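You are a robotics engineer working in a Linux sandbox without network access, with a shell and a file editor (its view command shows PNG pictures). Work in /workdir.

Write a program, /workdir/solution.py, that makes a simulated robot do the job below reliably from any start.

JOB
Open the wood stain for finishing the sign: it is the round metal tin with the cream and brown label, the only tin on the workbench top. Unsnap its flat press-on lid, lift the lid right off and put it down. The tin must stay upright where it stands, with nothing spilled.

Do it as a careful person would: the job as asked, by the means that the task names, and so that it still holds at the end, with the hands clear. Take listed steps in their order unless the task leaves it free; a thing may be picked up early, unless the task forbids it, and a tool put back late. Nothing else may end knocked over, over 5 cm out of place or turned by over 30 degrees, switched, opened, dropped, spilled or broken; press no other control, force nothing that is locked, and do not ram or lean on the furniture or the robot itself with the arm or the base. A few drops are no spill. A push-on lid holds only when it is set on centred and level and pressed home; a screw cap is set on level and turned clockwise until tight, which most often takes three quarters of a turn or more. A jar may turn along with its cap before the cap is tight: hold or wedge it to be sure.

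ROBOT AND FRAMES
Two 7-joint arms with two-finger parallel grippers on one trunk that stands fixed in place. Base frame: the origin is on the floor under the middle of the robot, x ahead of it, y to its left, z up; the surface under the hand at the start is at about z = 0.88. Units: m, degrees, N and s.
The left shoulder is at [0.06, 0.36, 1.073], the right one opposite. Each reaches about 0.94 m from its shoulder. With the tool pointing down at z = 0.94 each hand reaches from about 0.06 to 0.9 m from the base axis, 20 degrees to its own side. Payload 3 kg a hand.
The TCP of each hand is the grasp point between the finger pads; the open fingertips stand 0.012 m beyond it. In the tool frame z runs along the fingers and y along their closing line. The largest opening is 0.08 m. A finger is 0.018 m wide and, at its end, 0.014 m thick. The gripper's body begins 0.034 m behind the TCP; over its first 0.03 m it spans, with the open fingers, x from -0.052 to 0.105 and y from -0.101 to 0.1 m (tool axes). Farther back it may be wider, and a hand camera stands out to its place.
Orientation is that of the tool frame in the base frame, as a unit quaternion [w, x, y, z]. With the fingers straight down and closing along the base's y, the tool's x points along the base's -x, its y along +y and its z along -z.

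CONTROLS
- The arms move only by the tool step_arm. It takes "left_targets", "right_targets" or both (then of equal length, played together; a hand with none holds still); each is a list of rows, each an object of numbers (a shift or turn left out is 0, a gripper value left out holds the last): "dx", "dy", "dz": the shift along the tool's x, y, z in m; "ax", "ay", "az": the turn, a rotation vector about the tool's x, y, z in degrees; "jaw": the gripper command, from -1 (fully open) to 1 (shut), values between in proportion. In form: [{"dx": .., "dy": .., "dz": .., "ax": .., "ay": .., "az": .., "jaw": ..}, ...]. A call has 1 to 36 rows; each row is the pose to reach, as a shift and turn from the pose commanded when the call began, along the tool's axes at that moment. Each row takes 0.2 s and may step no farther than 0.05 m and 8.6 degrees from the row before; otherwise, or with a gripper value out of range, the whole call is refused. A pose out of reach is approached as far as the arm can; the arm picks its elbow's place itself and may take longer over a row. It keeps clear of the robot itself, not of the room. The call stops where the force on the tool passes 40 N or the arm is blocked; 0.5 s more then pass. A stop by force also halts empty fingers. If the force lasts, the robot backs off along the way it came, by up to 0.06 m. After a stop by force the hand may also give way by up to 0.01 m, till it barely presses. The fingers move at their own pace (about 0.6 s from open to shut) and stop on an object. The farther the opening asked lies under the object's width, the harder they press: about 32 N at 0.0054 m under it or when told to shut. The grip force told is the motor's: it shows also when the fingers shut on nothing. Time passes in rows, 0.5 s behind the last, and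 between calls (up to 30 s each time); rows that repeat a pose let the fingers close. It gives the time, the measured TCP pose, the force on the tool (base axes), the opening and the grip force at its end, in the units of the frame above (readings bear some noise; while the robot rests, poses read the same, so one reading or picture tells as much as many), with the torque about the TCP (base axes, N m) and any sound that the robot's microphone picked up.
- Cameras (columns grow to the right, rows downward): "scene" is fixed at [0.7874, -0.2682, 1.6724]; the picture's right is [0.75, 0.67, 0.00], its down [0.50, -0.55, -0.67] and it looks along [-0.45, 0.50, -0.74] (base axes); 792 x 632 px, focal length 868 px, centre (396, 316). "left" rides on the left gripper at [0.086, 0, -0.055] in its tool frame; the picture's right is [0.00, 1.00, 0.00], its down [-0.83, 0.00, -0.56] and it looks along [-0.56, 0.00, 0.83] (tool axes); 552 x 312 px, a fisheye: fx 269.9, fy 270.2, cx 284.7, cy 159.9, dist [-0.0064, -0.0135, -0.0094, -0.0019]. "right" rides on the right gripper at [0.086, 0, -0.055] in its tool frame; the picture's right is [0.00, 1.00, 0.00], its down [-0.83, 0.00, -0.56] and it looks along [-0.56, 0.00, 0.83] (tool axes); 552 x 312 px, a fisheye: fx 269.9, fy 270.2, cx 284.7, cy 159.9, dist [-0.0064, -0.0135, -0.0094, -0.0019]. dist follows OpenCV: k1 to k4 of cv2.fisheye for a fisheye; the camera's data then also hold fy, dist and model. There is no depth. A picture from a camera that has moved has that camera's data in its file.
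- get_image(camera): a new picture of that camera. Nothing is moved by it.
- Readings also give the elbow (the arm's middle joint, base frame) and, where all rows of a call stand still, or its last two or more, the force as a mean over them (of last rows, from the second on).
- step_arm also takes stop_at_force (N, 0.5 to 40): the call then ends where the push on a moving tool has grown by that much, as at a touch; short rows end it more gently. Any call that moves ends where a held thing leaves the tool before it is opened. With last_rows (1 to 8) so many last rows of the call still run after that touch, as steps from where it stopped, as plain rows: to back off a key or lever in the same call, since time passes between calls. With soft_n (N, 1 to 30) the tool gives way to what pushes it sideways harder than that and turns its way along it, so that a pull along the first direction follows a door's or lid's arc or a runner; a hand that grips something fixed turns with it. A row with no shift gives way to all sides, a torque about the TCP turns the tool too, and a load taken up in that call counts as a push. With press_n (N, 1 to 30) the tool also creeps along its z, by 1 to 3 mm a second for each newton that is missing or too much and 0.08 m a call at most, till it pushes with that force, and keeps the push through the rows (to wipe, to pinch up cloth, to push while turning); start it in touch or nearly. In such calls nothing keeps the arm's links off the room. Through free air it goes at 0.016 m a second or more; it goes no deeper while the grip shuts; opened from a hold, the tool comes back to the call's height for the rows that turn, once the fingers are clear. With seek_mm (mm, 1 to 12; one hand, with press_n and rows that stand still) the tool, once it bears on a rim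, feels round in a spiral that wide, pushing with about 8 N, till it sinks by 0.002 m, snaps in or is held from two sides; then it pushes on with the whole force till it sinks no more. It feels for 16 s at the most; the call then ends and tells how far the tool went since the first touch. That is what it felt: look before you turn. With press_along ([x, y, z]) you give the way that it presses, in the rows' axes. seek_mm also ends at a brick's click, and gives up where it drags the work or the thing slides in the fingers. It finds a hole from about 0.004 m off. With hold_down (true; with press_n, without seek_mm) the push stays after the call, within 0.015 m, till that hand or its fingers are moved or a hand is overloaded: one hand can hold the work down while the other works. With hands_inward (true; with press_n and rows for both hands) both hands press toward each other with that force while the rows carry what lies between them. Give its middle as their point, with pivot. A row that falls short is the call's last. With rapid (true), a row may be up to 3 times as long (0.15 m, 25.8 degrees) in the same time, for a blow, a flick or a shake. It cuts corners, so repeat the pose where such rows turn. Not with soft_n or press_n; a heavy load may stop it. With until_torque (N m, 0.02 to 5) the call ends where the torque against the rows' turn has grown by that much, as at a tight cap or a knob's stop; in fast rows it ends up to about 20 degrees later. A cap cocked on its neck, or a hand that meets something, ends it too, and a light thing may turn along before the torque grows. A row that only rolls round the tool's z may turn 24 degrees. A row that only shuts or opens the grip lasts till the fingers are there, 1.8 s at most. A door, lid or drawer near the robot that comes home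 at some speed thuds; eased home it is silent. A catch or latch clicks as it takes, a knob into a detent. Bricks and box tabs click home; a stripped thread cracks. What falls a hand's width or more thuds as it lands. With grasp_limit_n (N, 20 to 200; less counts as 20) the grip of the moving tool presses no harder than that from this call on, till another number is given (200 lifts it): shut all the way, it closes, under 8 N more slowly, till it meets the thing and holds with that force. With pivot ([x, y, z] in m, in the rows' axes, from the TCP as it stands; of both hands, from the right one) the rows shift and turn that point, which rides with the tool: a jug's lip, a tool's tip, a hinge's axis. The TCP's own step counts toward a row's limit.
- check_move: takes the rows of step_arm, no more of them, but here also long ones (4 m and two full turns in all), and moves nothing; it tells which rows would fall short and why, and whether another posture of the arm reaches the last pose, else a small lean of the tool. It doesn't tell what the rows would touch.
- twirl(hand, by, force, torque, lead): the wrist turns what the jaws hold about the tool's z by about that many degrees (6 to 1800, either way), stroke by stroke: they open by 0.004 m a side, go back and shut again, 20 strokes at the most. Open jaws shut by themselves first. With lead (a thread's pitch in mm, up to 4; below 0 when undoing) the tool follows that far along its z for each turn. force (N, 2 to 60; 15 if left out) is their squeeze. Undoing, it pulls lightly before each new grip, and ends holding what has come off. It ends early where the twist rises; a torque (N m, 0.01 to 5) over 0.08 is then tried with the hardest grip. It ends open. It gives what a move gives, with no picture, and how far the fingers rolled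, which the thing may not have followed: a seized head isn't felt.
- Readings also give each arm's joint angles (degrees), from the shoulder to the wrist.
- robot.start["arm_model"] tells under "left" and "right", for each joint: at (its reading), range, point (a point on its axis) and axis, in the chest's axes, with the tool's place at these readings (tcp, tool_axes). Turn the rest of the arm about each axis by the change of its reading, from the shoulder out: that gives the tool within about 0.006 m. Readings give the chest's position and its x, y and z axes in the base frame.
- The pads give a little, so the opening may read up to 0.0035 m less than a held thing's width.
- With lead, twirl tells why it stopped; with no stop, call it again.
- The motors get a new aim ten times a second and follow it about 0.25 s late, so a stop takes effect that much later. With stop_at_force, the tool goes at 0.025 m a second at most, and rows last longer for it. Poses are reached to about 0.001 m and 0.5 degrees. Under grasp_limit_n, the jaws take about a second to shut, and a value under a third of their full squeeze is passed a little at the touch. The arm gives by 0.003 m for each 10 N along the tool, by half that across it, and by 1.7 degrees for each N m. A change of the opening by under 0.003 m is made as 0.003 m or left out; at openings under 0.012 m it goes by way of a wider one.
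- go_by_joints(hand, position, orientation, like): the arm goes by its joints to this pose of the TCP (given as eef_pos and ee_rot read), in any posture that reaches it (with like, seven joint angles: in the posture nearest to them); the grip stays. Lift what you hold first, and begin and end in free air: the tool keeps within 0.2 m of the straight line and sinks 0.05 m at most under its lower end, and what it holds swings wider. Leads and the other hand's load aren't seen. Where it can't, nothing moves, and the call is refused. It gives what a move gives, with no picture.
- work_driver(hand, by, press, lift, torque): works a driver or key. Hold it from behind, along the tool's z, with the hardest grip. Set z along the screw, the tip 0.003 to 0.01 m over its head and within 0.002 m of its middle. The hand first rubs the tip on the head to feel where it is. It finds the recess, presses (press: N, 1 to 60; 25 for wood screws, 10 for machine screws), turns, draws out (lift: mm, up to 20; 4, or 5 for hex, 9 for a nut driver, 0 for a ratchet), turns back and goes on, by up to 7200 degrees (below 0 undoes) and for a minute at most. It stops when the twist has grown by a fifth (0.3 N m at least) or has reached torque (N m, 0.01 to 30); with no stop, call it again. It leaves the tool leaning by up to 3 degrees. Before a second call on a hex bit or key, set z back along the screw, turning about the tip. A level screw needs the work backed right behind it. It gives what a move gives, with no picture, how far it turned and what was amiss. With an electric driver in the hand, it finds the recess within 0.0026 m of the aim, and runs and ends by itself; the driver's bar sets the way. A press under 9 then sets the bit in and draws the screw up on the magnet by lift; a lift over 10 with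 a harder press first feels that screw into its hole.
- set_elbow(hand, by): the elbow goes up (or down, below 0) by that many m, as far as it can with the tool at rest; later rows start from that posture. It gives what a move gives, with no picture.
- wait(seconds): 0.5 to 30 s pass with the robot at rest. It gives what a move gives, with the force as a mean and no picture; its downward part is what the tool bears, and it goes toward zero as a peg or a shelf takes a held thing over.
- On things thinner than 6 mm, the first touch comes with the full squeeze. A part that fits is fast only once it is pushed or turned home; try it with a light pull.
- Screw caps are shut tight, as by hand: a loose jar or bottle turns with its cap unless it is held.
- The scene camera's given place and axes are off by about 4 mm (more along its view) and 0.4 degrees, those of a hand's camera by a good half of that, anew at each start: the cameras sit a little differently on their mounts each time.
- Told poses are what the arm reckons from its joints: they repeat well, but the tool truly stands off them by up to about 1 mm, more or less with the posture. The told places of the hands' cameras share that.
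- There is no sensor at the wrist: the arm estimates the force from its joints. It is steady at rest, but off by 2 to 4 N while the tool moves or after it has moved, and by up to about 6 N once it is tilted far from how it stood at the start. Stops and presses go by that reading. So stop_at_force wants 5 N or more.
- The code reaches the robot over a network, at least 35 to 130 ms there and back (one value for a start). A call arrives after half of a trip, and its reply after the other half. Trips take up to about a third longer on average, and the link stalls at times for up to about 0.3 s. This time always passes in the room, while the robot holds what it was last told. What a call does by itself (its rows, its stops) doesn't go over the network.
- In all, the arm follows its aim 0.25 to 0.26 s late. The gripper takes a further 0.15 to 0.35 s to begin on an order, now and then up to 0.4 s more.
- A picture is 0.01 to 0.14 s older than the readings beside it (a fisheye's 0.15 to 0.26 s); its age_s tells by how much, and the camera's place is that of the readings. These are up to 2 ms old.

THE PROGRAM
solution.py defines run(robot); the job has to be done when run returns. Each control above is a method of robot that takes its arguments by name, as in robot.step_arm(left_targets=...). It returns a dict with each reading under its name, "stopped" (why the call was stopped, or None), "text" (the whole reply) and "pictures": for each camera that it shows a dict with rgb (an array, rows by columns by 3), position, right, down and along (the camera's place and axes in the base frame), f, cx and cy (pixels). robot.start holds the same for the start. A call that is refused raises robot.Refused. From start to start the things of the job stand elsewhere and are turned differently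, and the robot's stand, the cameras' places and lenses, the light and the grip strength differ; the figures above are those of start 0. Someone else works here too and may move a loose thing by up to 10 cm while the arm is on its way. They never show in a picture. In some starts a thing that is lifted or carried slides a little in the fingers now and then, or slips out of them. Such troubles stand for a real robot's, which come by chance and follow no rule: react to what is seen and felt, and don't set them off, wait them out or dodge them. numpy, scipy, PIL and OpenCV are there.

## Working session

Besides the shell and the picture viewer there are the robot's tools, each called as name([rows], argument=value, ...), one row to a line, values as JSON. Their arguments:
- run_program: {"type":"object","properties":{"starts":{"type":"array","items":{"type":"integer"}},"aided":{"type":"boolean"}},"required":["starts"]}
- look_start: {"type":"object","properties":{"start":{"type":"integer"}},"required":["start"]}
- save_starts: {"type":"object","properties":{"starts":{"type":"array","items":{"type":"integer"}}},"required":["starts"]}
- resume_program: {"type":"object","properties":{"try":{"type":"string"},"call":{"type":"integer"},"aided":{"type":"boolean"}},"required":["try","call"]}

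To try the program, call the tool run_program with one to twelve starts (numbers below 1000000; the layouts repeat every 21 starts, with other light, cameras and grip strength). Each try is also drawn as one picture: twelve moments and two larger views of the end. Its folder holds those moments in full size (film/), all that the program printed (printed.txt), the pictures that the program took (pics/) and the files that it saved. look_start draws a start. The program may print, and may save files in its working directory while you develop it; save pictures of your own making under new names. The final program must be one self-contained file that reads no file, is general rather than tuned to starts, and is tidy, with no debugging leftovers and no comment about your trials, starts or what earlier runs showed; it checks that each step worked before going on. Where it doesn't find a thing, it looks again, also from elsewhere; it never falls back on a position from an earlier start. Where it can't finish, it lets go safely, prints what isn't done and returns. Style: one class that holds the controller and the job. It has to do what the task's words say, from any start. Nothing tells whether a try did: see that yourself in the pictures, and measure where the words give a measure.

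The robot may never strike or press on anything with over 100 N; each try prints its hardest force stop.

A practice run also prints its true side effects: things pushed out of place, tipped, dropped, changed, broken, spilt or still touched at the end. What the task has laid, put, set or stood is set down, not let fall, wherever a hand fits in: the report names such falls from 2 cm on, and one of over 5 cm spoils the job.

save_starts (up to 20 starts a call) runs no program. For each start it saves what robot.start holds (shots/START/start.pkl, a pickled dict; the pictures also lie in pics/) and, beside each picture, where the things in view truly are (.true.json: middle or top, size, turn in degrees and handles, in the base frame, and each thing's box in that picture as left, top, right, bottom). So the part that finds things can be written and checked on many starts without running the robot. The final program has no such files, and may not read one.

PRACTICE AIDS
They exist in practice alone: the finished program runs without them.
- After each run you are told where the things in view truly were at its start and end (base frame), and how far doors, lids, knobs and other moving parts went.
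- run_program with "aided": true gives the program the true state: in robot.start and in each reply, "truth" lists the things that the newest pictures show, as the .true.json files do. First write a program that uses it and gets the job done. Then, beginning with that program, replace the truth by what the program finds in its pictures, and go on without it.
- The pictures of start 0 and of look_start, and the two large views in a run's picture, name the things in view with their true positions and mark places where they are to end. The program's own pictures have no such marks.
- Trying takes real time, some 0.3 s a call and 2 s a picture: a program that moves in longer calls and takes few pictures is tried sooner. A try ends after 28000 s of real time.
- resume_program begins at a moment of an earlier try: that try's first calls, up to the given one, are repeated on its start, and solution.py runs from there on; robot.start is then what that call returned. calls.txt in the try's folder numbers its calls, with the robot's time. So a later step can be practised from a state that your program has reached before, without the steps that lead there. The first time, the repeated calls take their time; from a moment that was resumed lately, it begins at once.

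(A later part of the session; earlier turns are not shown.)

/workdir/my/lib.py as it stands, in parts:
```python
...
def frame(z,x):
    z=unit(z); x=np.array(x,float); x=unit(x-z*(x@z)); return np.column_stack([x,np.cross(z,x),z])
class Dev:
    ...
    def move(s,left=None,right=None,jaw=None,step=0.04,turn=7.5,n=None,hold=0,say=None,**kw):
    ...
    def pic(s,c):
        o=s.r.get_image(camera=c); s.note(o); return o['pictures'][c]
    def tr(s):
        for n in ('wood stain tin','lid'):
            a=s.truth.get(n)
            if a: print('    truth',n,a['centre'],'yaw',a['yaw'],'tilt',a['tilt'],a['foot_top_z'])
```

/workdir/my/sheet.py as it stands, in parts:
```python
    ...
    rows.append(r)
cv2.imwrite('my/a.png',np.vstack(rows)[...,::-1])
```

run_program(starts=[0], aided=true)

```text
start 0: the program ran to its end; ended at 7 s after 11 calls; force stops 0; side effects: none; picture: runs/003_start0/film.png
truly, at the start (base frame, m): wood stain tin middle [0.541, 0.048, 0.938], turned -9.0 degrees; lid middle [0.541, 0.048, 0.999], turned -9.0 degrees; pencil middle [0.57, -0.15, 0.884], turned -78.0 degrees; index card middle [0.63, -0.39, 0.881], turned -86.0 degrees; double-sided sign middle [0.683, 0.401, 0.886], turned -88.0 degrees; rubber stamp middle [0.77, -0.39, 0.919], turned -90.0 degrees; paint brush middle [0.72, 0.039, 0.888], turned -95.0 degrees
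truly, at the end (base frame, m): wood stain tin middle [0.541, 0.048, 0.938], turned -9.0 degrees; lid middle [0.541, 0.048, 0.999], turned -9.0 degrees; pencil middle [0.57, -0.15, 0.884], turned -78.0 degrees; paint brush middle [0.72, 0.039, 0.888], turned -95.0 degrees; stirring rod middle [0.8, 0.039, 0.883], turned -85.0 degrees; double-sided sign middle [0.683, 0.401, 0.886], turned -88.0 degrees; paper cup middle [0.95, -0.021, 0.936], turned 0.0 degrees
torque: [-0.09, -0.06, 0.52]
left_finger_gap: 0.08
left_grip_force: 0.1
left_joint angles: [-0.6, -8.1, -1.8, 130.2, 71.4, 81.3, 59.2]
left_elbow: [0.0968, 0.363, 1.397]
right_eef_pos: [0.5409, -0.1023, 1.1496]
right_ee_rot: [-0.406, 0.58, 0.578, 0.406]
right_ft_force: [0.6, 0.3, 1.7]
right_ft_torque: [-0.21, 0.07, 0.42]
right_finger_gap: 0.08
right_grip_force: 0.1
right_joint angles: [8.2, -7.1, 2.6, 129.6, 78.5, 70.8, 61.5]
right_elbow: [0.1019, -0.35, 1.3971]
left joints allow a turn about the tool's z of: [260.0, -60.0]
right joints allow a turn about the tool's z of: [50.0, -270.0]
chest position: [0.0002, -0.0001, 1.0729]
chest axes: [[1.0, 0.0, 0.0], [0.0, 1.0, 0.0], [0.0, 0.0, 1.0]]
[b] t=5.2 l p=[0.5404 0.138  1.0204] F=[-3.5  2.4  1.1] g=0.08 gf=0.2 | r p=[ 0.5406 -0.0417  1.0206] F=[1.8 1.3 1.3] g=0.08 gf=0.1
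      ["left joints allow a turn about the tool's z of: [250.0, -70.0]", "right joints allow a turn about the tool's z of: [70.0, -250.0]"]
[b] t=5.2 l p=[0.5404 0.138  1.0204] F=[-3.5  2.4  1.1] g=0.08 gf=0.2 | r p=[ 0.5406 -0.0417  1.0206] F=[1.8 1.3 1.3] g=0.08 gf=0.1
      ["left joints allow a turn about the tool's z of: [250.0, -70.0]", "right joints allow a turn about the tool's z of: [70.0, -250.0]"]
time: 5.2
left_eef_pos: [0.5404, 0.138, 1.0204]
left_ee_rot: [0.407, 0.579, -0.579, 0.405]
left_ft_force: [-3.5, 2.4, 1.1]
left_ft_torque: [0.14, -0.12, 0.57]
left_finger_gap: 0.08
left_grip_force: 0.2
left_joint angles: [3.9, 4.3, 2.8, 134.1, 80.8, 70.8, 44.5]
left_elbow: [0.165, 0.349, 1.3821]
right_eef_pos: [0.5406, -0.0417, 1.0206]
right_ee_rot: [-0.406, 0.578, 0.579, 0.407]
right_ft_force: [1.8, 1.3, 1.3]
right_ft_torque: [-0.11, -0.02, 0.5]
right_finger_gap: 0.08
right_grip_force: 0.1
right_joint angles: [12.3, 7.4, 7.0, 130.2, 89.3, 62.1, 45.8]
right_elbow: [0.1771, -0.324, 1.376]
left joints allow a turn about the tool's z of: [250.0, -70.0]
right joints allow a turn about the tool's z of: [70.0, -250.0]
chest position: [-0.0003, -0.0001, 1.0729]
chest axes: [[1.0, 0.0, 0.0005], [0.0, 1.0, 0.0], [-0.0005, 0.0, 1.0]]
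[c] t=7.0 l p=[0.5404 0.0777 1.0408] F=[-3.   2.4  1.1] g=0.0401 gf=0.2 | r p=[0.5405 0.018  1.0399] F=[ 1.5  1.3 -0.6] g=0.0401 gf=0.1
      ["left joints allow a turn about the tool's z of: [250.0, -70.0]", "right joints allow a turn about the tool's z of: [60.0, -250.0]"]
    truth wood stain tin [0.541, 0.048, 0.938] yaw -9.0 tilt 0 [0.88, 0.997]
    truth lid [0.541, 0.048, 0.999] yaw -9.0 tilt 0 [0.998, 1.001]
```

```bash
cd /workdir; ls -R runs/003_start0; cat runs/003_start0/calls.txt; head -20 runs/003_start0/printed.txt
```

```text
runs/003_start0:
calls.txt
film
film.png
pics
printed.txt
solution.py

runs/003_start0/film:
00_0s.png
01_0s.png
02_5s.png
03_5s.png
04_5s.png
05_5s.png
06_5s.png
07_7s.png
08_7s.png
09_7s.png
10_7s.png
11_7s.png

runs/003_start0/pics:
000_left.json
000_left.png
000_right.json
000_right.png
000_scene.json
000_scene.png
006_scene.json
006_scene.png
007_left.json
007_left.png
008_right.json
008_right.png
010_scene.json
010_scene.png
011_left.json
011_left.png
012_right.json
012_right.png
1 0.1 s check_move
2 0.1 s check_move
3 3.9 s step_arm
4 5.2 s step_arm
5 5.3 s get_image
6 5.4 s get_image
7 5.5 s get_image
8 7.0 s step_arm
9 7.0 s get_image
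10 7.1 s get_image
11 7.2 s get_image
    truth wood stain tin [0.541, 0.048, 0.938] yaw -9.0 tilt 0 [0.88, 0.997]
    truth lid [0.541, 0.048, 0.999] yaw -9.0 tilt 0 [0.998, 1.001]
left every row is in reach
right every row is in reach
[a] t=3.9 l p=[0.541  0.1983 1.15  ] F=[-3.1  2.1 -0.7] g=0.08 gf=0.1 | r p=[ 0.5409 -0.1023  1.1496] F=[0.6 0.3 1.7] g=0.08 gf=0.1
      ["left joints allow a turn about the tool's z of: [260.0, -60.0]", "right joints allow a turn about the tool's z of: [50.0, -270.0]"]
[a] t=3.9 l p=[0.541  0.1983 1.15  ] F=[-3.1  2.1 -0.7] g=0.08 gf=0.1 | r p=[ 0.5409 -0.1023  1.1496] F=[0.6 0.3 1.7] g=0.08 gf=0.1
      ["left joints allow a turn about the tool's z of: [260.0, -60.0]", "right joints allow a turn about the tool's z of: [50.0, -270.0]"]
time: 3.9
left_eef_pos: [0.541, 0.1983, 1.15]
left_ee_rot: [0.406, 0.581, -0.578, 0.404]
left_ft_force: [-3.1, 2.1, -0.7]
left_ft_torque: [-0.09, -0.06, 0.52]
left_finger_gap: 0.08
left_grip_force: 0.1
left_joint angles: [-0.6, -8.1, -1.8, 130.2, 71.4, 81.3, 59.2]
left_elbow: [0.0968, 0.363, 1.397]
right_eef_pos: [0.5409, -0.1023, 1.1496]
right_ee_rot: [-0.406, 0.58, 0.578, 0.406]
right_ft_force: [0.6, 0.3, 1.7]
```

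View /workdir/runs/003_start0/film.png

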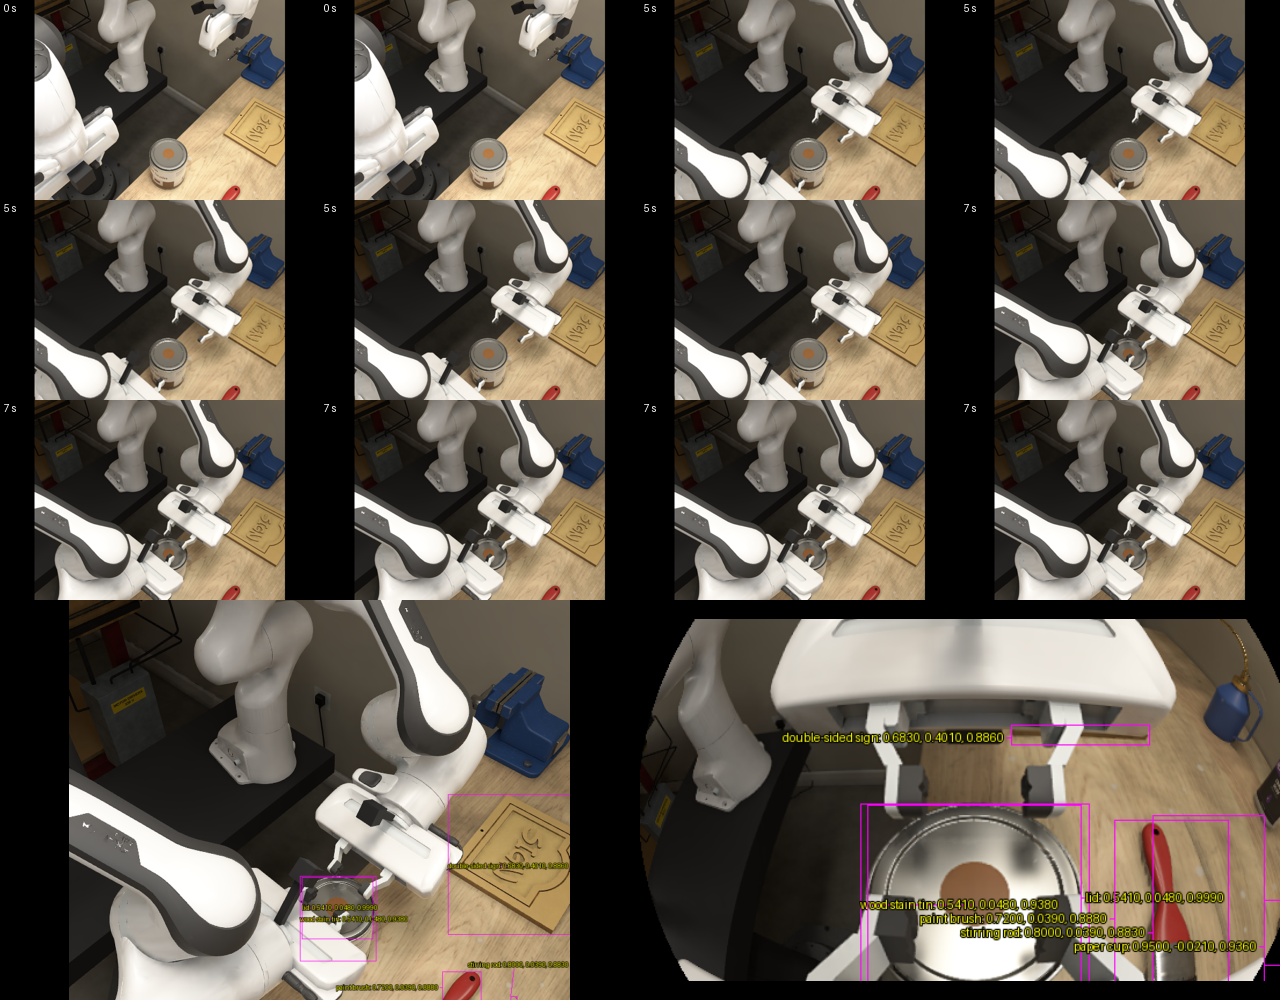

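```bash
cd /workdir; cat > my/grid.py <<'E'
import sys,cv2,numpy as np
# usage: grid.py scale cols files...
s=float(sys.argv[1]); cols=int(sys.argv[2]); ims=[cv2.imread(f) for f in sys.argv[3:]]
ims=[cv2.resize(i,None,fx=s,fy=s,interpolation=cv2.INTER_CUBIC if s>1 else cv2.INTER_AREA) for i in ims]
H=max(i.shape[0] for i in ims); W=max(i.shape[1] for i in ims)
ims=[cv2.copyMakeBorder(i,0,H-i.shape[0],0,W-i.shape[1],0) for i in ims]
for i,f in zip(ims,sys.argv[3:]): cv2.putText(i,f.split('/')[-1] if 'runs' not in f else f.split('/')[1][4:]+' '+f.split('/')[-1],(4,14),0,0.45,(0,0,255),1)
while len(ims)%cols: ims.append(np.zeros_like(ims[0]))
cv2.imwrite('my/a.png',np.vstack([np.hstack(ims[k:k+cols]) for k in range(0,len(ims),cols)]))
E
python3 my/grid.py 2.5 1 runs/003_start0/pics/007_left.png runs/003_start0/pics/012_right.png
```

```text
(no output)
```

View /workdir/my/a.png

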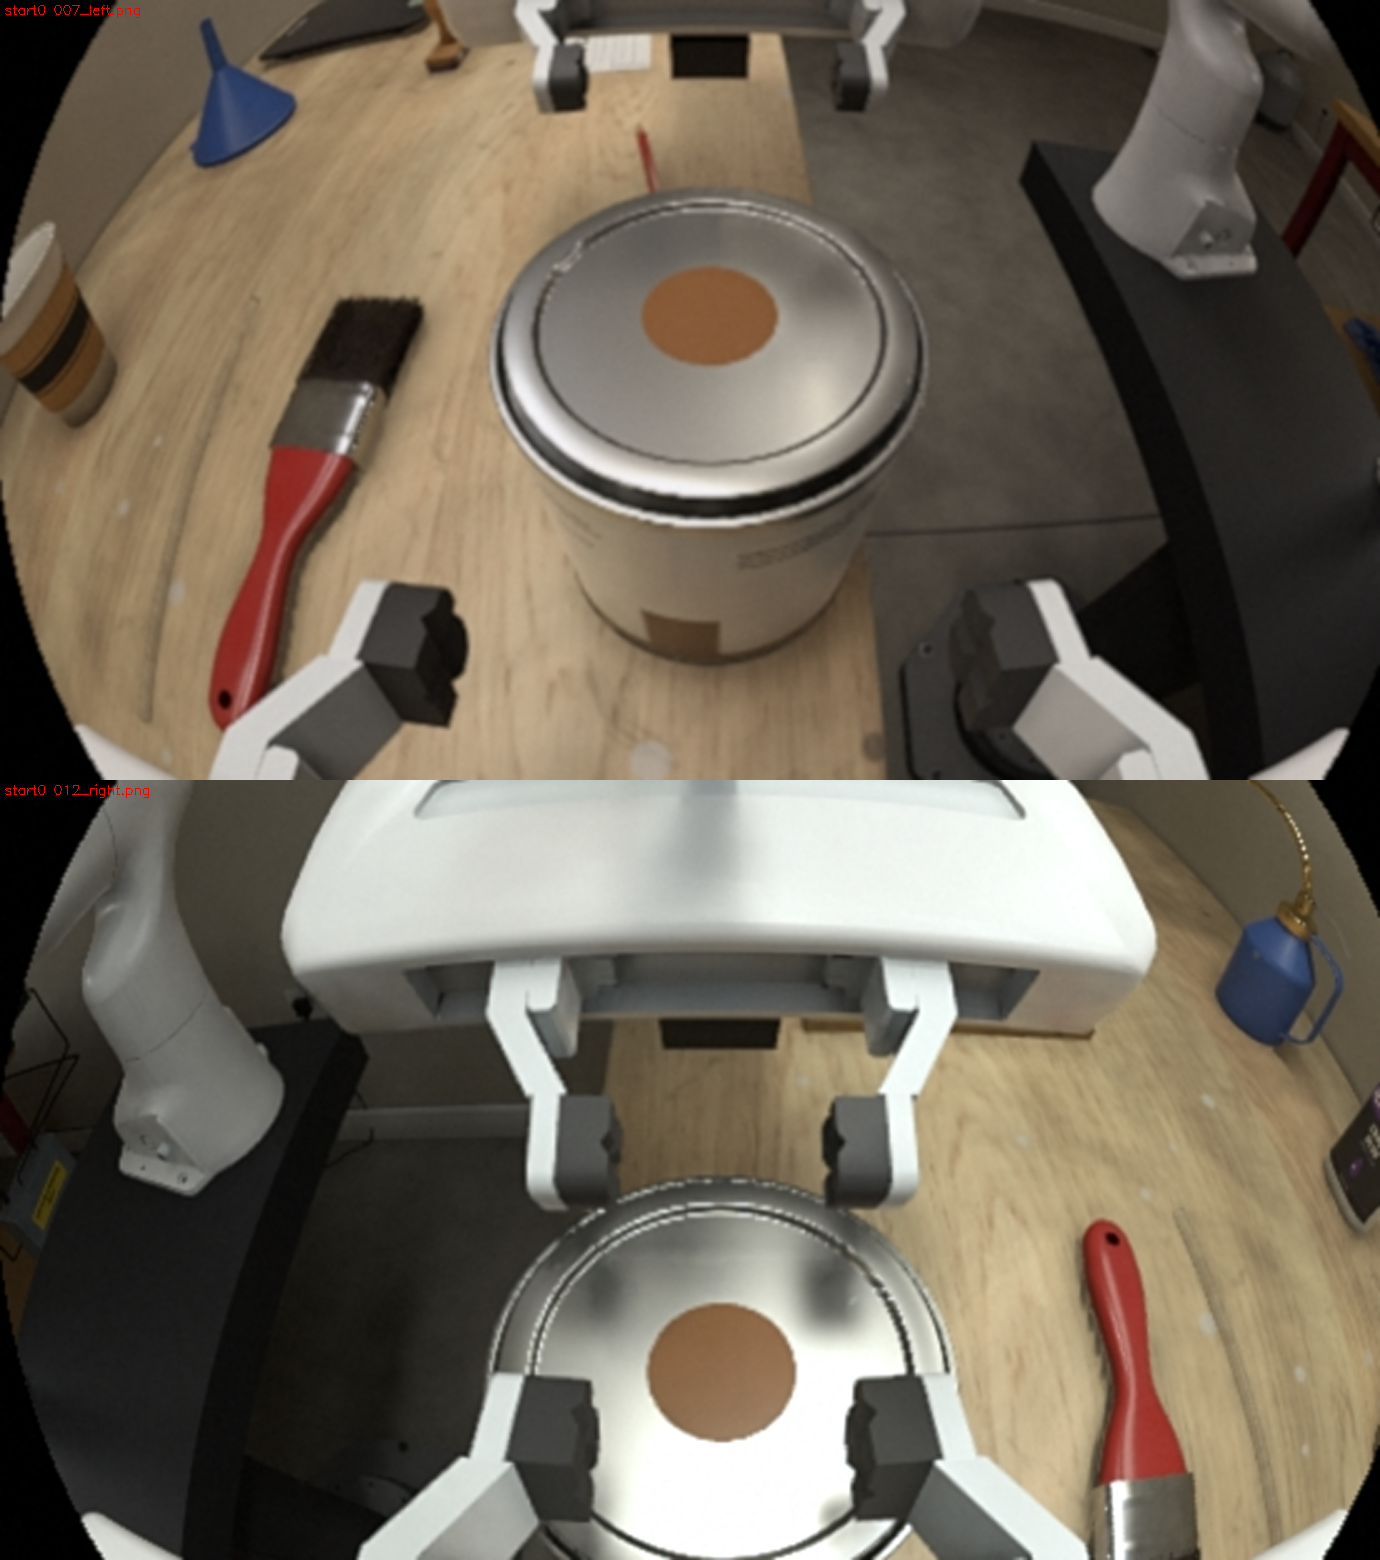

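```bash
cd /workdir; cat >> my/lib.py <<'E'
    def short(s,tag):
        L=s.last
        t=f"[{tag}] "
        for h in ('left','right'):
            p=np.array(L[h+'_eef_pos']); e=(p-s.cmd[h][0])*1000
            t+=f"{h[0]} p={p} e={np.round(e,1)} F={np.array(L[h+'_ft_force'])} g={L[h+'_finger_gap']} | "
        extra=[l for l in L['text'].split('\n') if not l.startswith(('time','left','right','chest'))]
        print(t,extra if extra else '')
def side(c,h,pitch,dist,z,yaw=0):
    """tip-face centre at horizontal distance dist from c, height z"""
    s=1 if h=='left' else -1
    a=np.radians(pitch); b=np.radians(yaw)
    u=np.array([np.sin(b)*s*-1,s*np.cos(b),0])
    zt=-u*np.cos(a)+np.array([0,0,-np.sin(a)])
    tip=np.array([c[0],c[1],z])+u*dist
    return tip-0.012*zt, frame(zt,[0,0,1])
E
cat > my/e2.py <<'E'
def run(robot):
    d=Dev(robot); d.tr()
    c=np.array(d.truth['lid']['centre'])
    P=15
    def both(dist,z,**kw): return d.move(left=side(c,'left',P,dist,z),right=side(c,'right',P,dist,z),**kw)
    both(0.12,1.12,jaw=0.0)
    both(0.065,1.004); d.pic('left'); d.tr()
    c=np.array(d.truth['lid']['centre'])
    both(0.056,1.004,hold=2); d.short('near')
    for r in np.arange(0.052,0.038,-0.002):
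        both(r,1.004,hold=2); d.short(f'r={r:.3f}')
        if abs(d.last['left_ft_force'][1]-d.last['right_ft_force'][1])>50: break
    d.pic('left'); d.tr()
    for z in np.arange(1.005,1.02,0.002):
        both(r,z,hold=2); d.short(f'z={z:.3f}')
    d.pic('left'); d.pic('scene'); d.tr()
E
cat my/lib.py my/e2.py > solution.py
```

```text
(no output)
```

run_program(starts=[0], aided=true)

```text
start 0: the program ran to its end; ended at 24 s after 22 calls; force stops 0; side effects: none; picture: runs/004_start0/film.png
truly, at the start (base frame, m): wood stain tin middle [0.541, 0.048, 0.938], turned -9.0 degrees; lid middle [0.541, 0.048, 0.999], turned -9.0 degrees; pencil middle [0.57, -0.15, 0.884], turned -78.0 degrees; index card middle [0.63, -0.39, 0.881], turned -86.0 degrees; double-sided sign middle [0.683, 0.401, 0.886], turned -88.0 degrees; rubber stamp middle [0.77, -0.39, 0.919], turned -90.0 degrees; paint brush middle [0.72, 0.039, 0.888], turned -95.0 degrees
truly, at the end (base frame, m): wood stain tin middle [0.542, 0.05, 0.938], turned -11.0 degrees; lid middle [0.542, 0.05, 0.999], turned -11.0 degrees; pencil middle [0.57, -0.15, 0.884], turned -78.0 degrees; paint brush middle [0.72, 0.039, 0.888], turned -95.0 degrees; stirring rod middle [0.8, 0.039, 0.883], turned -85.0 degrees; double-sided sign middle [0.683, 0.401, 0.886], turned -88.0 degrees; paper cup middle [0.95, -0.021, 0.936], turned 0.0 degrees
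007 ] e=[-0.2 -0.7 -0.1] F=[ 0.6 -1.2  0. ] g=0.0401 |  
[r=0.048] l p=[0.5411 0.1077 1.0074] e=[0.1 0.1 0.3] F=[-2.7  2.4  0.4] g=0.0401 | r p=[ 0.5403 -0.0114  1.0072] e=[-0.7  0.2  0.1] F=[-0.2 -0.2  1.9] g=0.0401 |  
[r=0.046] l p=[0.541  0.106  1.0074] e=[0.  0.4 0.3] F=[-3.2  3.2 -0.2] g=0.0401 | r p=[ 0.5407 -0.0104  1.0074] e=[-0.3 -0.8  0.3] F=[ 0.8 -1.4  2.3] g=0.0401 |  
[r=0.044] l p=[0.541  0.1055 1.0079] e=[0.  1.9 0.8] F=[-3.8  7.5  0.9] g=0.0403 | r p=[ 0.5411 -0.01    1.0074] e=[ 0.1 -2.4  0.3] F=[-0.1 -5.   2.7] g=0.0403 |  
[r=0.042] l p=[0.5411 0.1055 1.0075] e=[0.1 3.9 0.4] F=[-4.5 10.7  1.6] g=0.0407 | r p=[ 0.541  -0.0099  1.0077] e=[ 0.  -4.3  0.6] F=[-1.4 -8.   2.9] g=0.0405 |  
[r=0.040] l p=[0.5416 0.1055 1.0086] e=[0.6 5.9 1.5] F=[-4.3 13.7  2.6] g=0.0407 | r p=[ 0.5417 -0.0095  1.0073] e=[ 0.7 -5.9  0.2] F=[ -1.  -11.4   4.1] g=0.0407 |  
    truth wood stain tin [0.542, 0.048, 0.938] yaw -10.0 tilt 0 [0.88, 0.997]
    truth lid [0.542, 0.048, 0.999] yaw -10.0 tilt 0 [0.998, 1.001]
[z=1.005] l p=[0.5416 0.1055 1.0086] e=[0.6 5.9 0.5] F=[-4.3 13.5  2.5] g=0.0407 | r p=[ 0.5419 -0.0091  1.0085] e=[ 0.9 -5.5  0.4] F=[ -0.7 -11.6   4.2] g=0.0407 |  
[z=1.007] l p=[0.5418 0.1048 1.0111] e=[0.8 5.2 1. ] F=[-4.3 12.3  1.8] g=0.0407 | r p=[ 0.5421 -0.0086  1.0105] e=[ 1.1 -5.   0.4] F=[ -1.1 -11.    3.1] g=0.0407 |  
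[z=1.009] l p=[0.5407 0.0995 1.0128] e=[-0.3 -0.1  0.7] F=[-4.1  3.   2.3] g=0.0401 | r p=[ 0.5407 -0.0039  1.0124] e=[-0.3 -0.3  0.3] F=[0.8 0.  2.8] g=0.0401 |  
[z=1.011] l p=[0.5405 0.0994 1.0137] e=[-0.5 -0.2 -0.4] F=[-4.   3.  -0.5] g=0.0401 | r p=[ 0.5406 -0.0041  1.0134] e=[-0.4 -0.5 -0.7] F=[0.6 0.  0.3] g=0.0401 |  
[z=1.013] l p=[0.5405 0.0996 1.0157] e=[-0.5  0.  -0.4] F=[-3.4  2.1 -1.6] g=0.0401 | r p=[ 0.5407 -0.004   1.0156] e=[-0.3 -0.4 -0.5] F=[-0.3 -0.2 -0.3] g=0.0401 |  
[z=1.015] l p=[0.5404 0.0996 1.0178] e=[-0.6  0.  -0.3] F=[-3.4  1.9 -0.7] g=0.0401 | r p=[ 0.5406 -0.0041  1.0177] e=[-0.4 -0.5 -0.4] F=[-0.3  0.8 -0.3] g=0.0401 |  
[z=1.017] l p=[0.5408 0.0997 1.0201] e=[-0.2  0.1 -0. ] F=[-3.7  2.  -0.5] g=0.0401 | r p=[ 0.5407 -0.0042  1.0195] e=[-0.3 -0.6 -0.6] F=[-0.7  1.7 -0.6] g=0.0401 |  
[z=1.019] l p=[0.5406 0.0996 1.0221] e=[-0.4  0.  -0. ] F=[-2.9  3.2 -0.5] g=0.0401 | r p=[ 0.5408 -0.004   1.0217] e=[-0.2 -0.4 -0.4] F=[ 0.1  1.5 -0.4] g=0.0401 |  
    truth wood stain tin [0.542, 0.05, 0.938] yaw -11.0 tilt 0 [0.88, 0.997]
    truth lid [0.542, 0.05, 0.999] yaw -11.0 tilt 0 [0.998, 1.001]
```

```bash
cd /workdir; cat > my/e3.py <<'E'
def run(robot):
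    d=Dev(robot); d.tr()
    c=np.array(d.truth['lid']['centre'])
    def both(P,dist,z,**kw): return d.move(left=side(c,'left',P,dist,z),right=side(c,'right',P,dist,z),**kw)
    both(0,0.13,1.12,jaw=1.0)
    both(0,0.13,1.12,jaw=1.0,hold=3)
    # profile, shut fingers, level
    both(0,0.07,1.02)
    for z in [1.011,1.010,1.009,1.008,1.007,1.006,1.005,1.004,1.003,1.001,0.998,0.994,0.99,0.985,0.98,0.97]:
        both(0,0.058,z,hold=1)
        both(0,0.047,z,n=5,hold=2)
        L=d.last; l=np.array(L['left_eef_pos']); r=np.array(L['right_eef_pos'])
        print(f"z={z:.3f} zl={l[2]:.4f} zr={r[2]:.4f} half={(l[1]-r[1])/2-0.012:.4f} mid={(l[1]+r[1])/2:.4f}",L['left_ft_force'],L['right_ft_force'])
        both(0,0.058,z,n=2)
    d.pic('left'); d.tr()
    both(0,0.030,0.97,n=12,hold=2); d.short('wall')
    for z in (0.972,0.974,0.976,0.978,0.98,0.982):
        both(0,0.030,z,hold=2); d.short(f'{z}')
    d.pic('left'); d.tr()
    both(0,0.030,0.97,n=6,hold=2); d.short('down')
    both(0,0.07,0.97,n=6,hold=2); d.short('free')
    both(0,0.07,0.98,n=5,hold=2); d.short('free up')
E
cat my/lib.py my/e3.py > solution.py
cat > my/p.sh <<'E'
#!/bin/bash
d=$(ls -d runs/* | sort | tail -1); echo $d; cat $d/printed.txt
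E
chmod +x my/p.sh
```

```text
(no output)
```

run_program(starts=[0], aided=true)

```text
start 0: the program ran to its end; ended at 84 s after 63 calls; force stops 8, the hardest at 48 N; side effects: none; picture: runs/005_start0/film.png
truly, at the start (base frame, m): wood stain tin middle [0.541, 0.048, 0.938], turned -9.0 degrees; lid middle [0.541, 0.048, 0.999], turned -9.0 degrees; pencil middle [0.57, -0.15, 0.884], turned -78.0 degrees; index card middle [0.63, -0.39, 0.881], turned -86.0 degrees; double-sided sign middle [0.683, 0.401, 0.886], turned -88.0 degrees; rubber stamp middle [0.77, -0.39, 0.919], turned -90.0 degrees; paint brush middle [0.72, 0.039, 0.888], turned -95.0 degrees
truly, at the end (base frame, m): wood stain tin middle [0.536, 0.048, 0.938], turned -13.0 degrees; lid middle [0.536, 0.048, 0.999], turned -13.0 degrees; paint brush middle [0.72, 0.039, 0.888], turned -95.0 degrees; stirring rod middle [0.8, 0.039, 0.883], turned -85.0 degrees; double-sided sign middle [0.683, 0.401, 0.886], turned -88.0 degrees; paper cup middle [0.95, -0.021, 0.936], turned 0.0 degrees; rubber stamp middle [0.77, -0.39, 0.919], turned -90.0 degrees; glue bottle middle [0.98, 0.17, 0.967], turned -90.0 degrees
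p); the commanded pose is now the measured one
[0.978] l p=[0.5459 0.1125 0.9732] e=[0. 0. 0.] F=[-5.1  6.  -1. ] g=0.0002 | r p=[ 0.5484 -0.0161  0.9722] e=[0. 0. 0.] F=[-0.2 -4.2  0.7] g=0.0002 |  ['stops so far: 5, the hardest at 48 N', 'stopped in row 3 (left hand): the force on the tool passed its limit at 48 N (the readings are from after the stop); the commanded pose is now the measured one']
STOP stopped in row 3 (left hand): the force on the tool passed its limit at 48 N (the readings are from after the stop); the commanded pose is now the measured one
[0.98] l p=[0.5454 0.1116 0.9755] e=[0. 0. 0.] F=[-5.4  7.6 -1.3] g=0.0002 | r p=[ 0.5494 -0.0169  0.9749] e=[0. 0. 0.] F=[-0.5 -4.4  0.5] g=0.0002 |  ['stops so far: 6, the hardest at 48 N', 'stopped in row 3 (left hand): the force on the tool passed its limit at 48 N (the readings are from after the stop); the commanded pose is now the measured one']
STOP stopped in row 3 (left hand): the force on the tool passed its limit at 48 N (the readings are from after the stop); the commanded pose is now the measured one
[0.982] l p=[0.5467 0.112  0.9778] e=[0. 0. 0.] F=[-3.8  8.6  0.1] g=0.0 | r p=[ 0.5493 -0.0164  0.9776] e=[0. 0. 0.] F=[ 0.6 -5.6  2.6] g=0.0 |  ['stops so far: 7, the hardest at 48 N', 'stopped in row 3 (left hand): the force on the tool passed its limit at 48 N (the readings are from after the stop); the commanded pose is now the measured one']
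    truth wood stain tin [0.536, 0.048, 0.938] yaw -13.0 tilt 0 [0.88, 0.997]
    truth lid [0.536, 0.048, 0.999] yaw -13.0 tilt 0 [0.998, 1.001]
STOP stopped in row 6 (left hand): the force on the tool passed its limit at 46 N (the readings are from after the stop); the commanded pose is now the measured one
[down] l p=[0.5471 0.1118 0.9784] e=[0. 0. 0.] F=[-5.   7.7  2.7] g=0.0002 | r p=[ 0.5497 -0.0164  0.9779] e=[0. 0. 0.] F=[ 0.3 -5.6  3.7] g=0.0002 |  ['stops so far: 8, the hardest at 48 N', 'stopped in row 6 (left hand): the force on the tool passed its limit at 46 N (the readings are from after the stop); the commanded pose is now the measured one']
[free] l p=[0.541  0.1303 0.9691] e=[ 0.   0.3 -0.9] F=[-4.3  2.5 -0.2] g=0.0 | r p=[ 0.541  -0.0335  0.969 ] e=[ 0.   0.5 -1. ] F=[0.1 2.2 0.4] g=0.0 |  ['stops so far: 8, the hardest at 48 N']
[free up] l p=[0.5411 0.1303 0.9788] e=[ 0.1  0.3 -1.2] F=[-4.   2.7 -0.3] g=0.0 | r p=[ 0.5412 -0.0333  0.9794] e=[ 0.2  0.7 -0.6] F=[ 1.4  0.6 -0.1] g=0.0 |  ['stops so far: 8, the hardest at 48 N']
```

```bash
cd /workdir; my/p.sh
```

```text
runs/005_start0
    truth wood stain tin [0.541, 0.048, 0.938] yaw -9.0 tilt 0 [0.88, 0.997]
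    truth lid [0.541, 0.048, 0.999] yaw -9.0 tilt 0 [0.998, 1.001]
z=1.011 zl=1.0112 zr=1.0109 half=0.0470 mid=0.0478 [-3.8, 3.5, 0.2] [1.7, -0.2, 0.9]
z=1.010 zl=1.0100 zr=1.0098 half=0.0470 mid=0.0479 [-3.6, 3.3, -0.3] [1.0, -1.4, 1.7]
z=1.009 zl=1.0089 zr=1.0082 half=0.0515 mid=0.0478 [-4.8, 12.9, -0.9] [0.4, -7.9, 2.0]
z=1.008 zl=1.0077 zr=1.0070 half=0.0516 mid=0.0476 [-5.0, 12.0, -0.2] [0.0, -9.1, 0.7]
z=1.007 zl=1.0064 zr=1.0065 half=0.0517 mid=0.0476 [-4.7, 9.1, -0.8] [0.4, -8.8, 1.5]
z=1.006 zl=1.0057 zr=1.0056 half=0.0514 mid=0.0476 [-4.4, 9.4, 1.4] [0.0, -9.0, 2.3]
z=1.005 zl=1.0050 zr=1.0049 half=0.0523 mid=0.0482 [-2.2, 11.7, 0.6] [-0.9, -12.1, 3.0]
z=1.004 zl=1.0043 zr=1.0041 half=0.0520 mid=0.0481 [-3.5, 11.8, 0.5] [-2.1, -12.0, 3.0]
z=1.003 zl=1.0031 zr=1.0030 half=0.0521 mid=0.0481 [-4.8, 11.5, 0.5] [-1.1, -11.0, 3.3]
z=1.001 zl=1.0014 zr=1.0007 half=0.0520 mid=0.0479 [-6.1, 11.2, 1.5] [-1.5, -10.5, 4.3]
z=0.998 zl=0.9981 zr=0.9980 half=0.0521 mid=0.0480 [-5.2, 11.3, 1.3] [-1.8, -10.8, 2.7]
z=0.994 zl=0.9944 zr=0.9941 half=0.0520 mid=0.0481 [-2.7, 13.3, 0.6] [-1.0, -11.0, 3.3]
z=0.990 zl=0.9901 zr=0.9903 half=0.0520 mid=0.0483 [-5.0, 13.6, 1.2] [-1.1, -10.5, 2.5]
z=0.985 zl=0.9849 zr=0.9853 half=0.0521 mid=0.0479 [-4.5, 13.4, 0.8] [-2.0, -10.8, 2.8]
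z=0.980 zl=0.9800 zr=0.9803 half=0.0520 mid=0.0476 [-3.7, 12.1, 1.2] [-2.3, -11.4, 2.1]
z=0.970 zl=0.9706 zr=0.9702 half=0.0519 mid=0.0478 [-6.7, 12.2, 1.5] [-1.3, -9.9, 2.5]
    truth wood stain tin [0.548, 0.048, 0.938] yaw -11.0 tilt 0 [0.88, 0.997]
    truth lid [0.548, 0.048, 0.999] yaw -11.0 tilt 0 [0.998, 1.001]
STOP stopped in row 12 (left hand): the force on the tool passed its limit at 40 N (the readings are from after the stop); the commanded pose is now the measured one
[wall] l p=[0.5444 0.1119 0.9705] e=[0. 0. 0.] F=[-3.2  2.6 -1.1] g=0.0095 | r p=[ 0.5447 -0.0163  0.9703] e=[0. 0. 0.] F=[-0.7 -2.1  2.8] g=0.0 |  ['stops so far: 1, the hardest at 40 N', 'stopped in row 12 (left hand): the force on the tool passed its limit at 40 N (the readings are from after the stop); the commanded pose is now the measured one']
STOP stopped in row 3 (left hand): the force on the tool passed its limit at 43 N (the readings are from after the stop); the commanded pose is now the measured one
[0.972] l p=[0.5455 0.1117 0.9707] e=[0. 0. 0.] F=[-4.7  4.4  0.9] g=0.0 | r p=[ 0.5469 -0.0163  0.9704] e=[0. 0. 0.] F=[-0.7 -2.6  3.1] g=0.0 |  ['stops so far: 2, the hardest at 43 N', 'stopped in row 3 (left hand): the force on the tool passed its limit at 43 N (the readings are from after the stop); the commanded pose is now the measured one']
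STOP stopped in row 3 (right hand): the force on the tool passed its limit at 45 N (the readings are from after the stop); the commanded pose is now the measured one
[0.974] l p=[0.5463 0.1119 0.9713] e=[0. 0. 0.] F=[-4.8  6.3  0.1] g=0.0 | r p=[ 0.5482 -0.0163  0.9708] e=[0. 0. 0.] F=[ 2.1 -3.6  0.6] g=0.0 |  ['stops so far: 3, the hardest at 45 N', 'stopped in row 3 (right hand): the force on the tool passed its limit at 45 N (the readings are from after the stop); the commanded pose is now the measured one']
STOP stopped in row 3 (left hand): the force on the tool passed its limit at 46 N (the readings are from after the stop); the commanded pose is now the measured one
[0.976] l p=[0.5458 0.1124 0.9716] e=[0. 0. 0.] F=[-4.3  6.2 -1.5] g=0.0 | r p=[ 0.5475 -0.016   0.9714] e=[0. 0. 0.] F=[ 1.1 -4.5  1.3] g=0.0 |  ['stops so far: 4, the hardest at 46 N', 'stopped in row 3 (left hand): the force on the tool passed its limit at 46 N (the readings are from after the stop); the commanded pose is now the measured one']
STOP stopped in row 3 (left hand): the force on the tool passed its limit at 48 N (the readings are from after the stop); the commanded pose is now the measured one
[0.978] l p=[0.5459 0.1125 0.9732] e=[0. 0. 0.] F=[-5.1  6.  -1. ] g=0.0002 | r p=[ 0.5484 -0.0161  0.9722] e=[0. 0. 0.] F=[-0.2 -4.2  0.7] g=0.0002 |  ['stops so far: 5, the hardest at 48 N', 'stopped in row 3 (left hand): the force on the tool passed its limit at 48 N (the readings are from after the stop); the commanded pose is now the measured one']
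STOP stopped in row 3 (left hand): the force on the tool passed its limit at 48 N (the readings are from after the stop); the commanded pose is now the measured one
[0.98] l p=[0.5454 0.1116 0.9755] e=[0. 0. 0.] F=[-5.4  7.6 -1.3] g=0.0002 | r p=[ 0.5494 -0.0169  0.9749] e=[0. 0. 0.] F=[-0.5 -4.4  0.5] g=0.0002 |  ['stops so far: 6, the hardest at 48 N', 'stopped in row 3 (left hand): the force on the tool passed its limit at 48 N (the readings are from after the stop); the commanded pose is now the measured one']
STOP stopped in row 3 (left hand): the force on the tool passed its limit at 48 N (the readings are from after the stop); the commanded pose is now the measured one
[0.982] l p=[0.5467 0.112  0.9778] e=[0. 0. 0.] F=[-3.8  8.6  0.1] g=0.0 | r p=[ 0.5493 -0.0164  0.9776] e=[0. 0. 0.] F=[ 0.6 -5.6  2.6] g=0.0 |  ['stops so far: 7, the hardest at 48 N', 'stopped in row 3 (left hand): the force on the tool passed its limit at 48 N (the readings are from after the stop); the commanded pose is now the measured one']
    truth wood stain tin [0.536, 0.048, 0.938] yaw -13.0 tilt 0 [0.88, 0.997]
    truth lid [0.536, 0.048, 0.999] yaw -13.0 tilt 0 [0.998, 1.001]
STOP stopped in row 6 (left hand): the force on the tool passed its limit at 46 N (the readings are from after the stop); the commanded pose is now the measured one
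[down] l p=[0.5471 0.1118 0.9784] e=[0. 0. 0.] F=[-5.   7.7  2.7] g=0.0002 | r p=[ 0.5497 -0.0164  0.9779] e=[0. 0. 0.] F=[ 0.3 -5.6  3.7] g=0.0002 |  ['stops so far: 8, the hardest at 48 N', 'stopped in row 6 (left hand): the force on the tool passed its limit at 46 N (the readings are from after the stop); the commanded pose is now the measured one']
[free] l p=[0.541  0.1303 0.9691] e=[ 0.   0.3 -0.9] F=[-4.3  2.5 -0.2] g=0.0 | r p=[ 0.541  -0.0335  0.969 ] e=[ 0.   0.5 -1. ] F=[0.1 2.2 0.4] g=0.0 |  ['stops so far: 8, the hardest at 48 N']
[free up] l p=[0.5411 0.1303 0.9788] e=[ 0.1  0.3 -1.2] F=[-4.   2.7 -0.3] g=0.0 | r p=[ 0.5412 -0.0333  0.9794] e=[ 0.2  0.7 -0.6] F=[ 1.4  0.6 -0.1] g=0.0 |  ['stops so far: 8, the hardest at 48 N']
```

```bash
cd /workdir; cat > my/e4.py <<'E'
def run(robot):
    d=Dev(robot); d.tr()
    c=np.array(d.truth['lid']['centre'])
    def both(P,dist,z,**kw): return d.move(left=side(c,'left',P,dist,z),right=side(c,'right',P,dist,z),**kw)
    both(0,0.13,1.12,jaw=0.25)
    both(0,0.07,1.02)
    both(0,0.06,0.96,hold=2); d.short('free')
    both(0,0.06,0.97,n=5,hold=2); d.short('free up')
    both(0,0.038,0.97,n=12,hold=2); d.short('wall')
    for z in (0.972,0.974,0.976,0.978,0.98,0.982):
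        both(0,0.038,z,hold=2); d.short(f'{z}')
    d.pic('left'); d.tr()
    both(0,0.038,0.97,n=6,hold=2); d.short('down')
    both(0,0.06,0.97,n=6,hold=2); d.short('free')
    both(0,0.06,1.0065,hold=2); d.short('free')
    both(0,0.038,1.0065,n=12,hold=2); d.short('lid')
    for z in np.arange(1.0075,1.025,0.0015):
        both(0,0.038,z,hold=2); d.short(f'{z:.4f}')
    d.pic('left'); d.tr()
E
cat my/lib.py my/e4.py > solution.py
```

```text
(no output)
```

run_program(starts=[0], aided=true)

```text
start 0: the program ran to its end; ended at 42 s after 29 calls; force stops 0; side effects: none; picture: runs/006_start0/film.png
truly, at the start (base frame, m): wood stain tin middle [0.541, 0.048, 0.938], turned -9.0 degrees; lid middle [0.541, 0.048, 0.999], turned -9.0 degrees; pencil middle [0.57, -0.15, 0.884], turned -78.0 degrees; index card middle [0.63, -0.39, 0.881], turned -86.0 degrees; double-sided sign middle [0.683, 0.401, 0.886], turned -88.0 degrees; rubber stamp middle [0.77, -0.39, 0.919], turned -90.0 degrees; paint brush middle [0.72, 0.039, 0.888], turned -95.0 degrees
truly, at the end (base frame, m): wood stain tin middle [0.542, 0.055, 0.938], turned -13.0 degrees; lid middle [0.542, 0.055, 0.999], turned -13.0 degrees; pencil middle [0.57, -0.15, 0.884], turned -78.0 degrees; paint brush middle [0.72, 0.039, 0.888], turned -95.0 degrees; stirring rod middle [0.8, 0.039, 0.883], turned -85.0 degrees; double-sided sign middle [0.683, 0.401, 0.886], turned -88.0 degrees; paper cup middle [0.95, -0.021, 0.936], turned 0.0 degrees
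 1.7 2.1] g=0.0302 |  
[free] l p=[0.5409 0.1199 1.0066] e=[-0.1 -0.1  0.1] F=[-4.2  1.1 -1. ] g=0.0306 | r p=[ 0.5407 -0.0238  1.0061] e=[-0.3  0.2 -0.4] F=[-0.2  1.   1.4] g=0.0302 |  
[lid] l p=[0.543  0.1085 1.0061] e=[ 2.  10.5 -0.4] F=[-4.9 23.9  0. ] g=0.0319 | r p=[ 0.5432 -0.0128  1.0058] e=[  2.2 -10.8  -0.7] F=[  0.2 -20.8   2.5] g=0.0315 |  
[1.0075] l p=[0.5431 0.1085 1.0072] e=[ 2.1 10.5 -0.3] F=[-4.8 24.2 -0.4] g=0.0319 | r p=[ 0.5432 -0.0128  1.0063] e=[  2.2 -10.8  -1.2] F=[  0.1 -20.5   1.5] g=0.0315 |  
[1.0090] l p=[0.5433 0.1087 1.0082] e=[ 2.3 10.7 -0.8] F=[-4.9 24.  -0.8] g=0.0319 | r p=[ 0.5435 -0.0129  1.0072] e=[  2.5 -10.9  -1.8] F=[  0.  -20.3   1.7] g=0.0315 |  
[1.0105] l p=[0.5408 0.0975 1.011 ] e=[-0.2 -0.5  0.5] F=[-3.4  1.8  0.2] g=0.0306 | r p=[ 0.5405 -0.0017  1.0101] e=[-0.5  0.3 -0.4] F=[ 0.2 -0.6  0.3] g=0.0302 |  
[1.0120] l p=[0.5409 0.0977 1.012 ] e=[-0.1 -0.3 -0. ] F=[-3.6  2.7 -0.6] g=0.0306 | r p=[ 0.5406 -0.0021  1.0119] e=[-0.4 -0.1 -0.1] F=[-0.3 -0.1  0.3] g=0.0302 |  
[1.0135] l p=[0.5409 0.0977 1.0135] e=[-0.1 -0.3 -0. ] F=[-4.5  2.7 -0.3] g=0.0306 | r p=[ 0.5409 -0.0019  1.0131] e=[-0.1  0.1 -0.4] F=[-0.1  0.9  0.2] g=0.0302 |  
[1.0150] l p=[0.5408 0.0977 1.0154] e=[-0.2 -0.3  0.4] F=[-4.2  2.  -0.8] g=0.0306 | r p=[ 0.5408 -0.002   1.015 ] e=[-0.2 -0.  -0. ] F=[ 0.   0.5 -0.3] g=0.0302 |  
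[1.0165] l p=[0.541  0.0976 1.0163] e=[ 0.  -0.4 -0.2] F=[-4.1  1.6 -0.9] g=0.0306 | r p=[ 0.5407 -0.0022  1.0161] e=[-0.3 -0.2 -0.4] F=[ 0.2  0.1 -0.5] g=0.0302 |  
[1.0180] l p=[0.5409 0.0975 1.018 ] e=[-0.1 -0.5 -0. ] F=[-4.5  2.5 -1.1] g=0.0306 | r p=[ 0.541  -0.002   1.0176] e=[ 0.  -0.  -0.4] F=[ 0.4  0.5 -0.2] g=0.0302 |  
[1.0195] l p=[0.5408 0.0976 1.0198] e=[-0.2 -0.4  0.3] F=[-4.1  2.6 -0.5] g=0.0306 | r p=[ 0.5409 -0.0021  1.0195] e=[-0.1 -0.1 -0. ] F=[1.2 0.8 0.5] g=0.0302 |  
[1.0210] l p=[0.5409 0.0974 1.021 ] e=[-0.1 -0.6 -0. ] F=[-3.9  1.9 -1. ] g=0.0306 | r p=[ 0.5411 -0.0021  1.0206] e=[ 0.1 -0.1 -0.4] F=[1.  0.  1.1] g=0.0302 |  
[1.0225] l p=[0.5411 0.0977 1.0226] e=[ 0.1 -0.3  0.1] F=[-4.1  2.3 -1. ] g=0.0306 | r p=[ 0.5411 -0.0019  1.022 ] e=[ 0.1  0.1 -0.5] F=[ 1.3 -0.8  1.2] g=0.0302 |  
[1.0240] l p=[0.541  0.0975 1.0244] e=[ 0.  -0.5  0.4] F=[-4.   2.3 -1.6] g=0.0306 | r p=[ 0.5413 -0.002   1.0241] e=[ 0.3 -0.   0.1] F=[ 0.1 -0.6 -0.6] g=0.0302 |  
    truth wood stain tin [0.542, 0.055, 0.938] yaw -13.0 tilt 0 [0.88, 0.997]
    truth lid [0.542, 0.055, 0.999] yaw -13.0 tilt 0 [0.998, 1.001]
```

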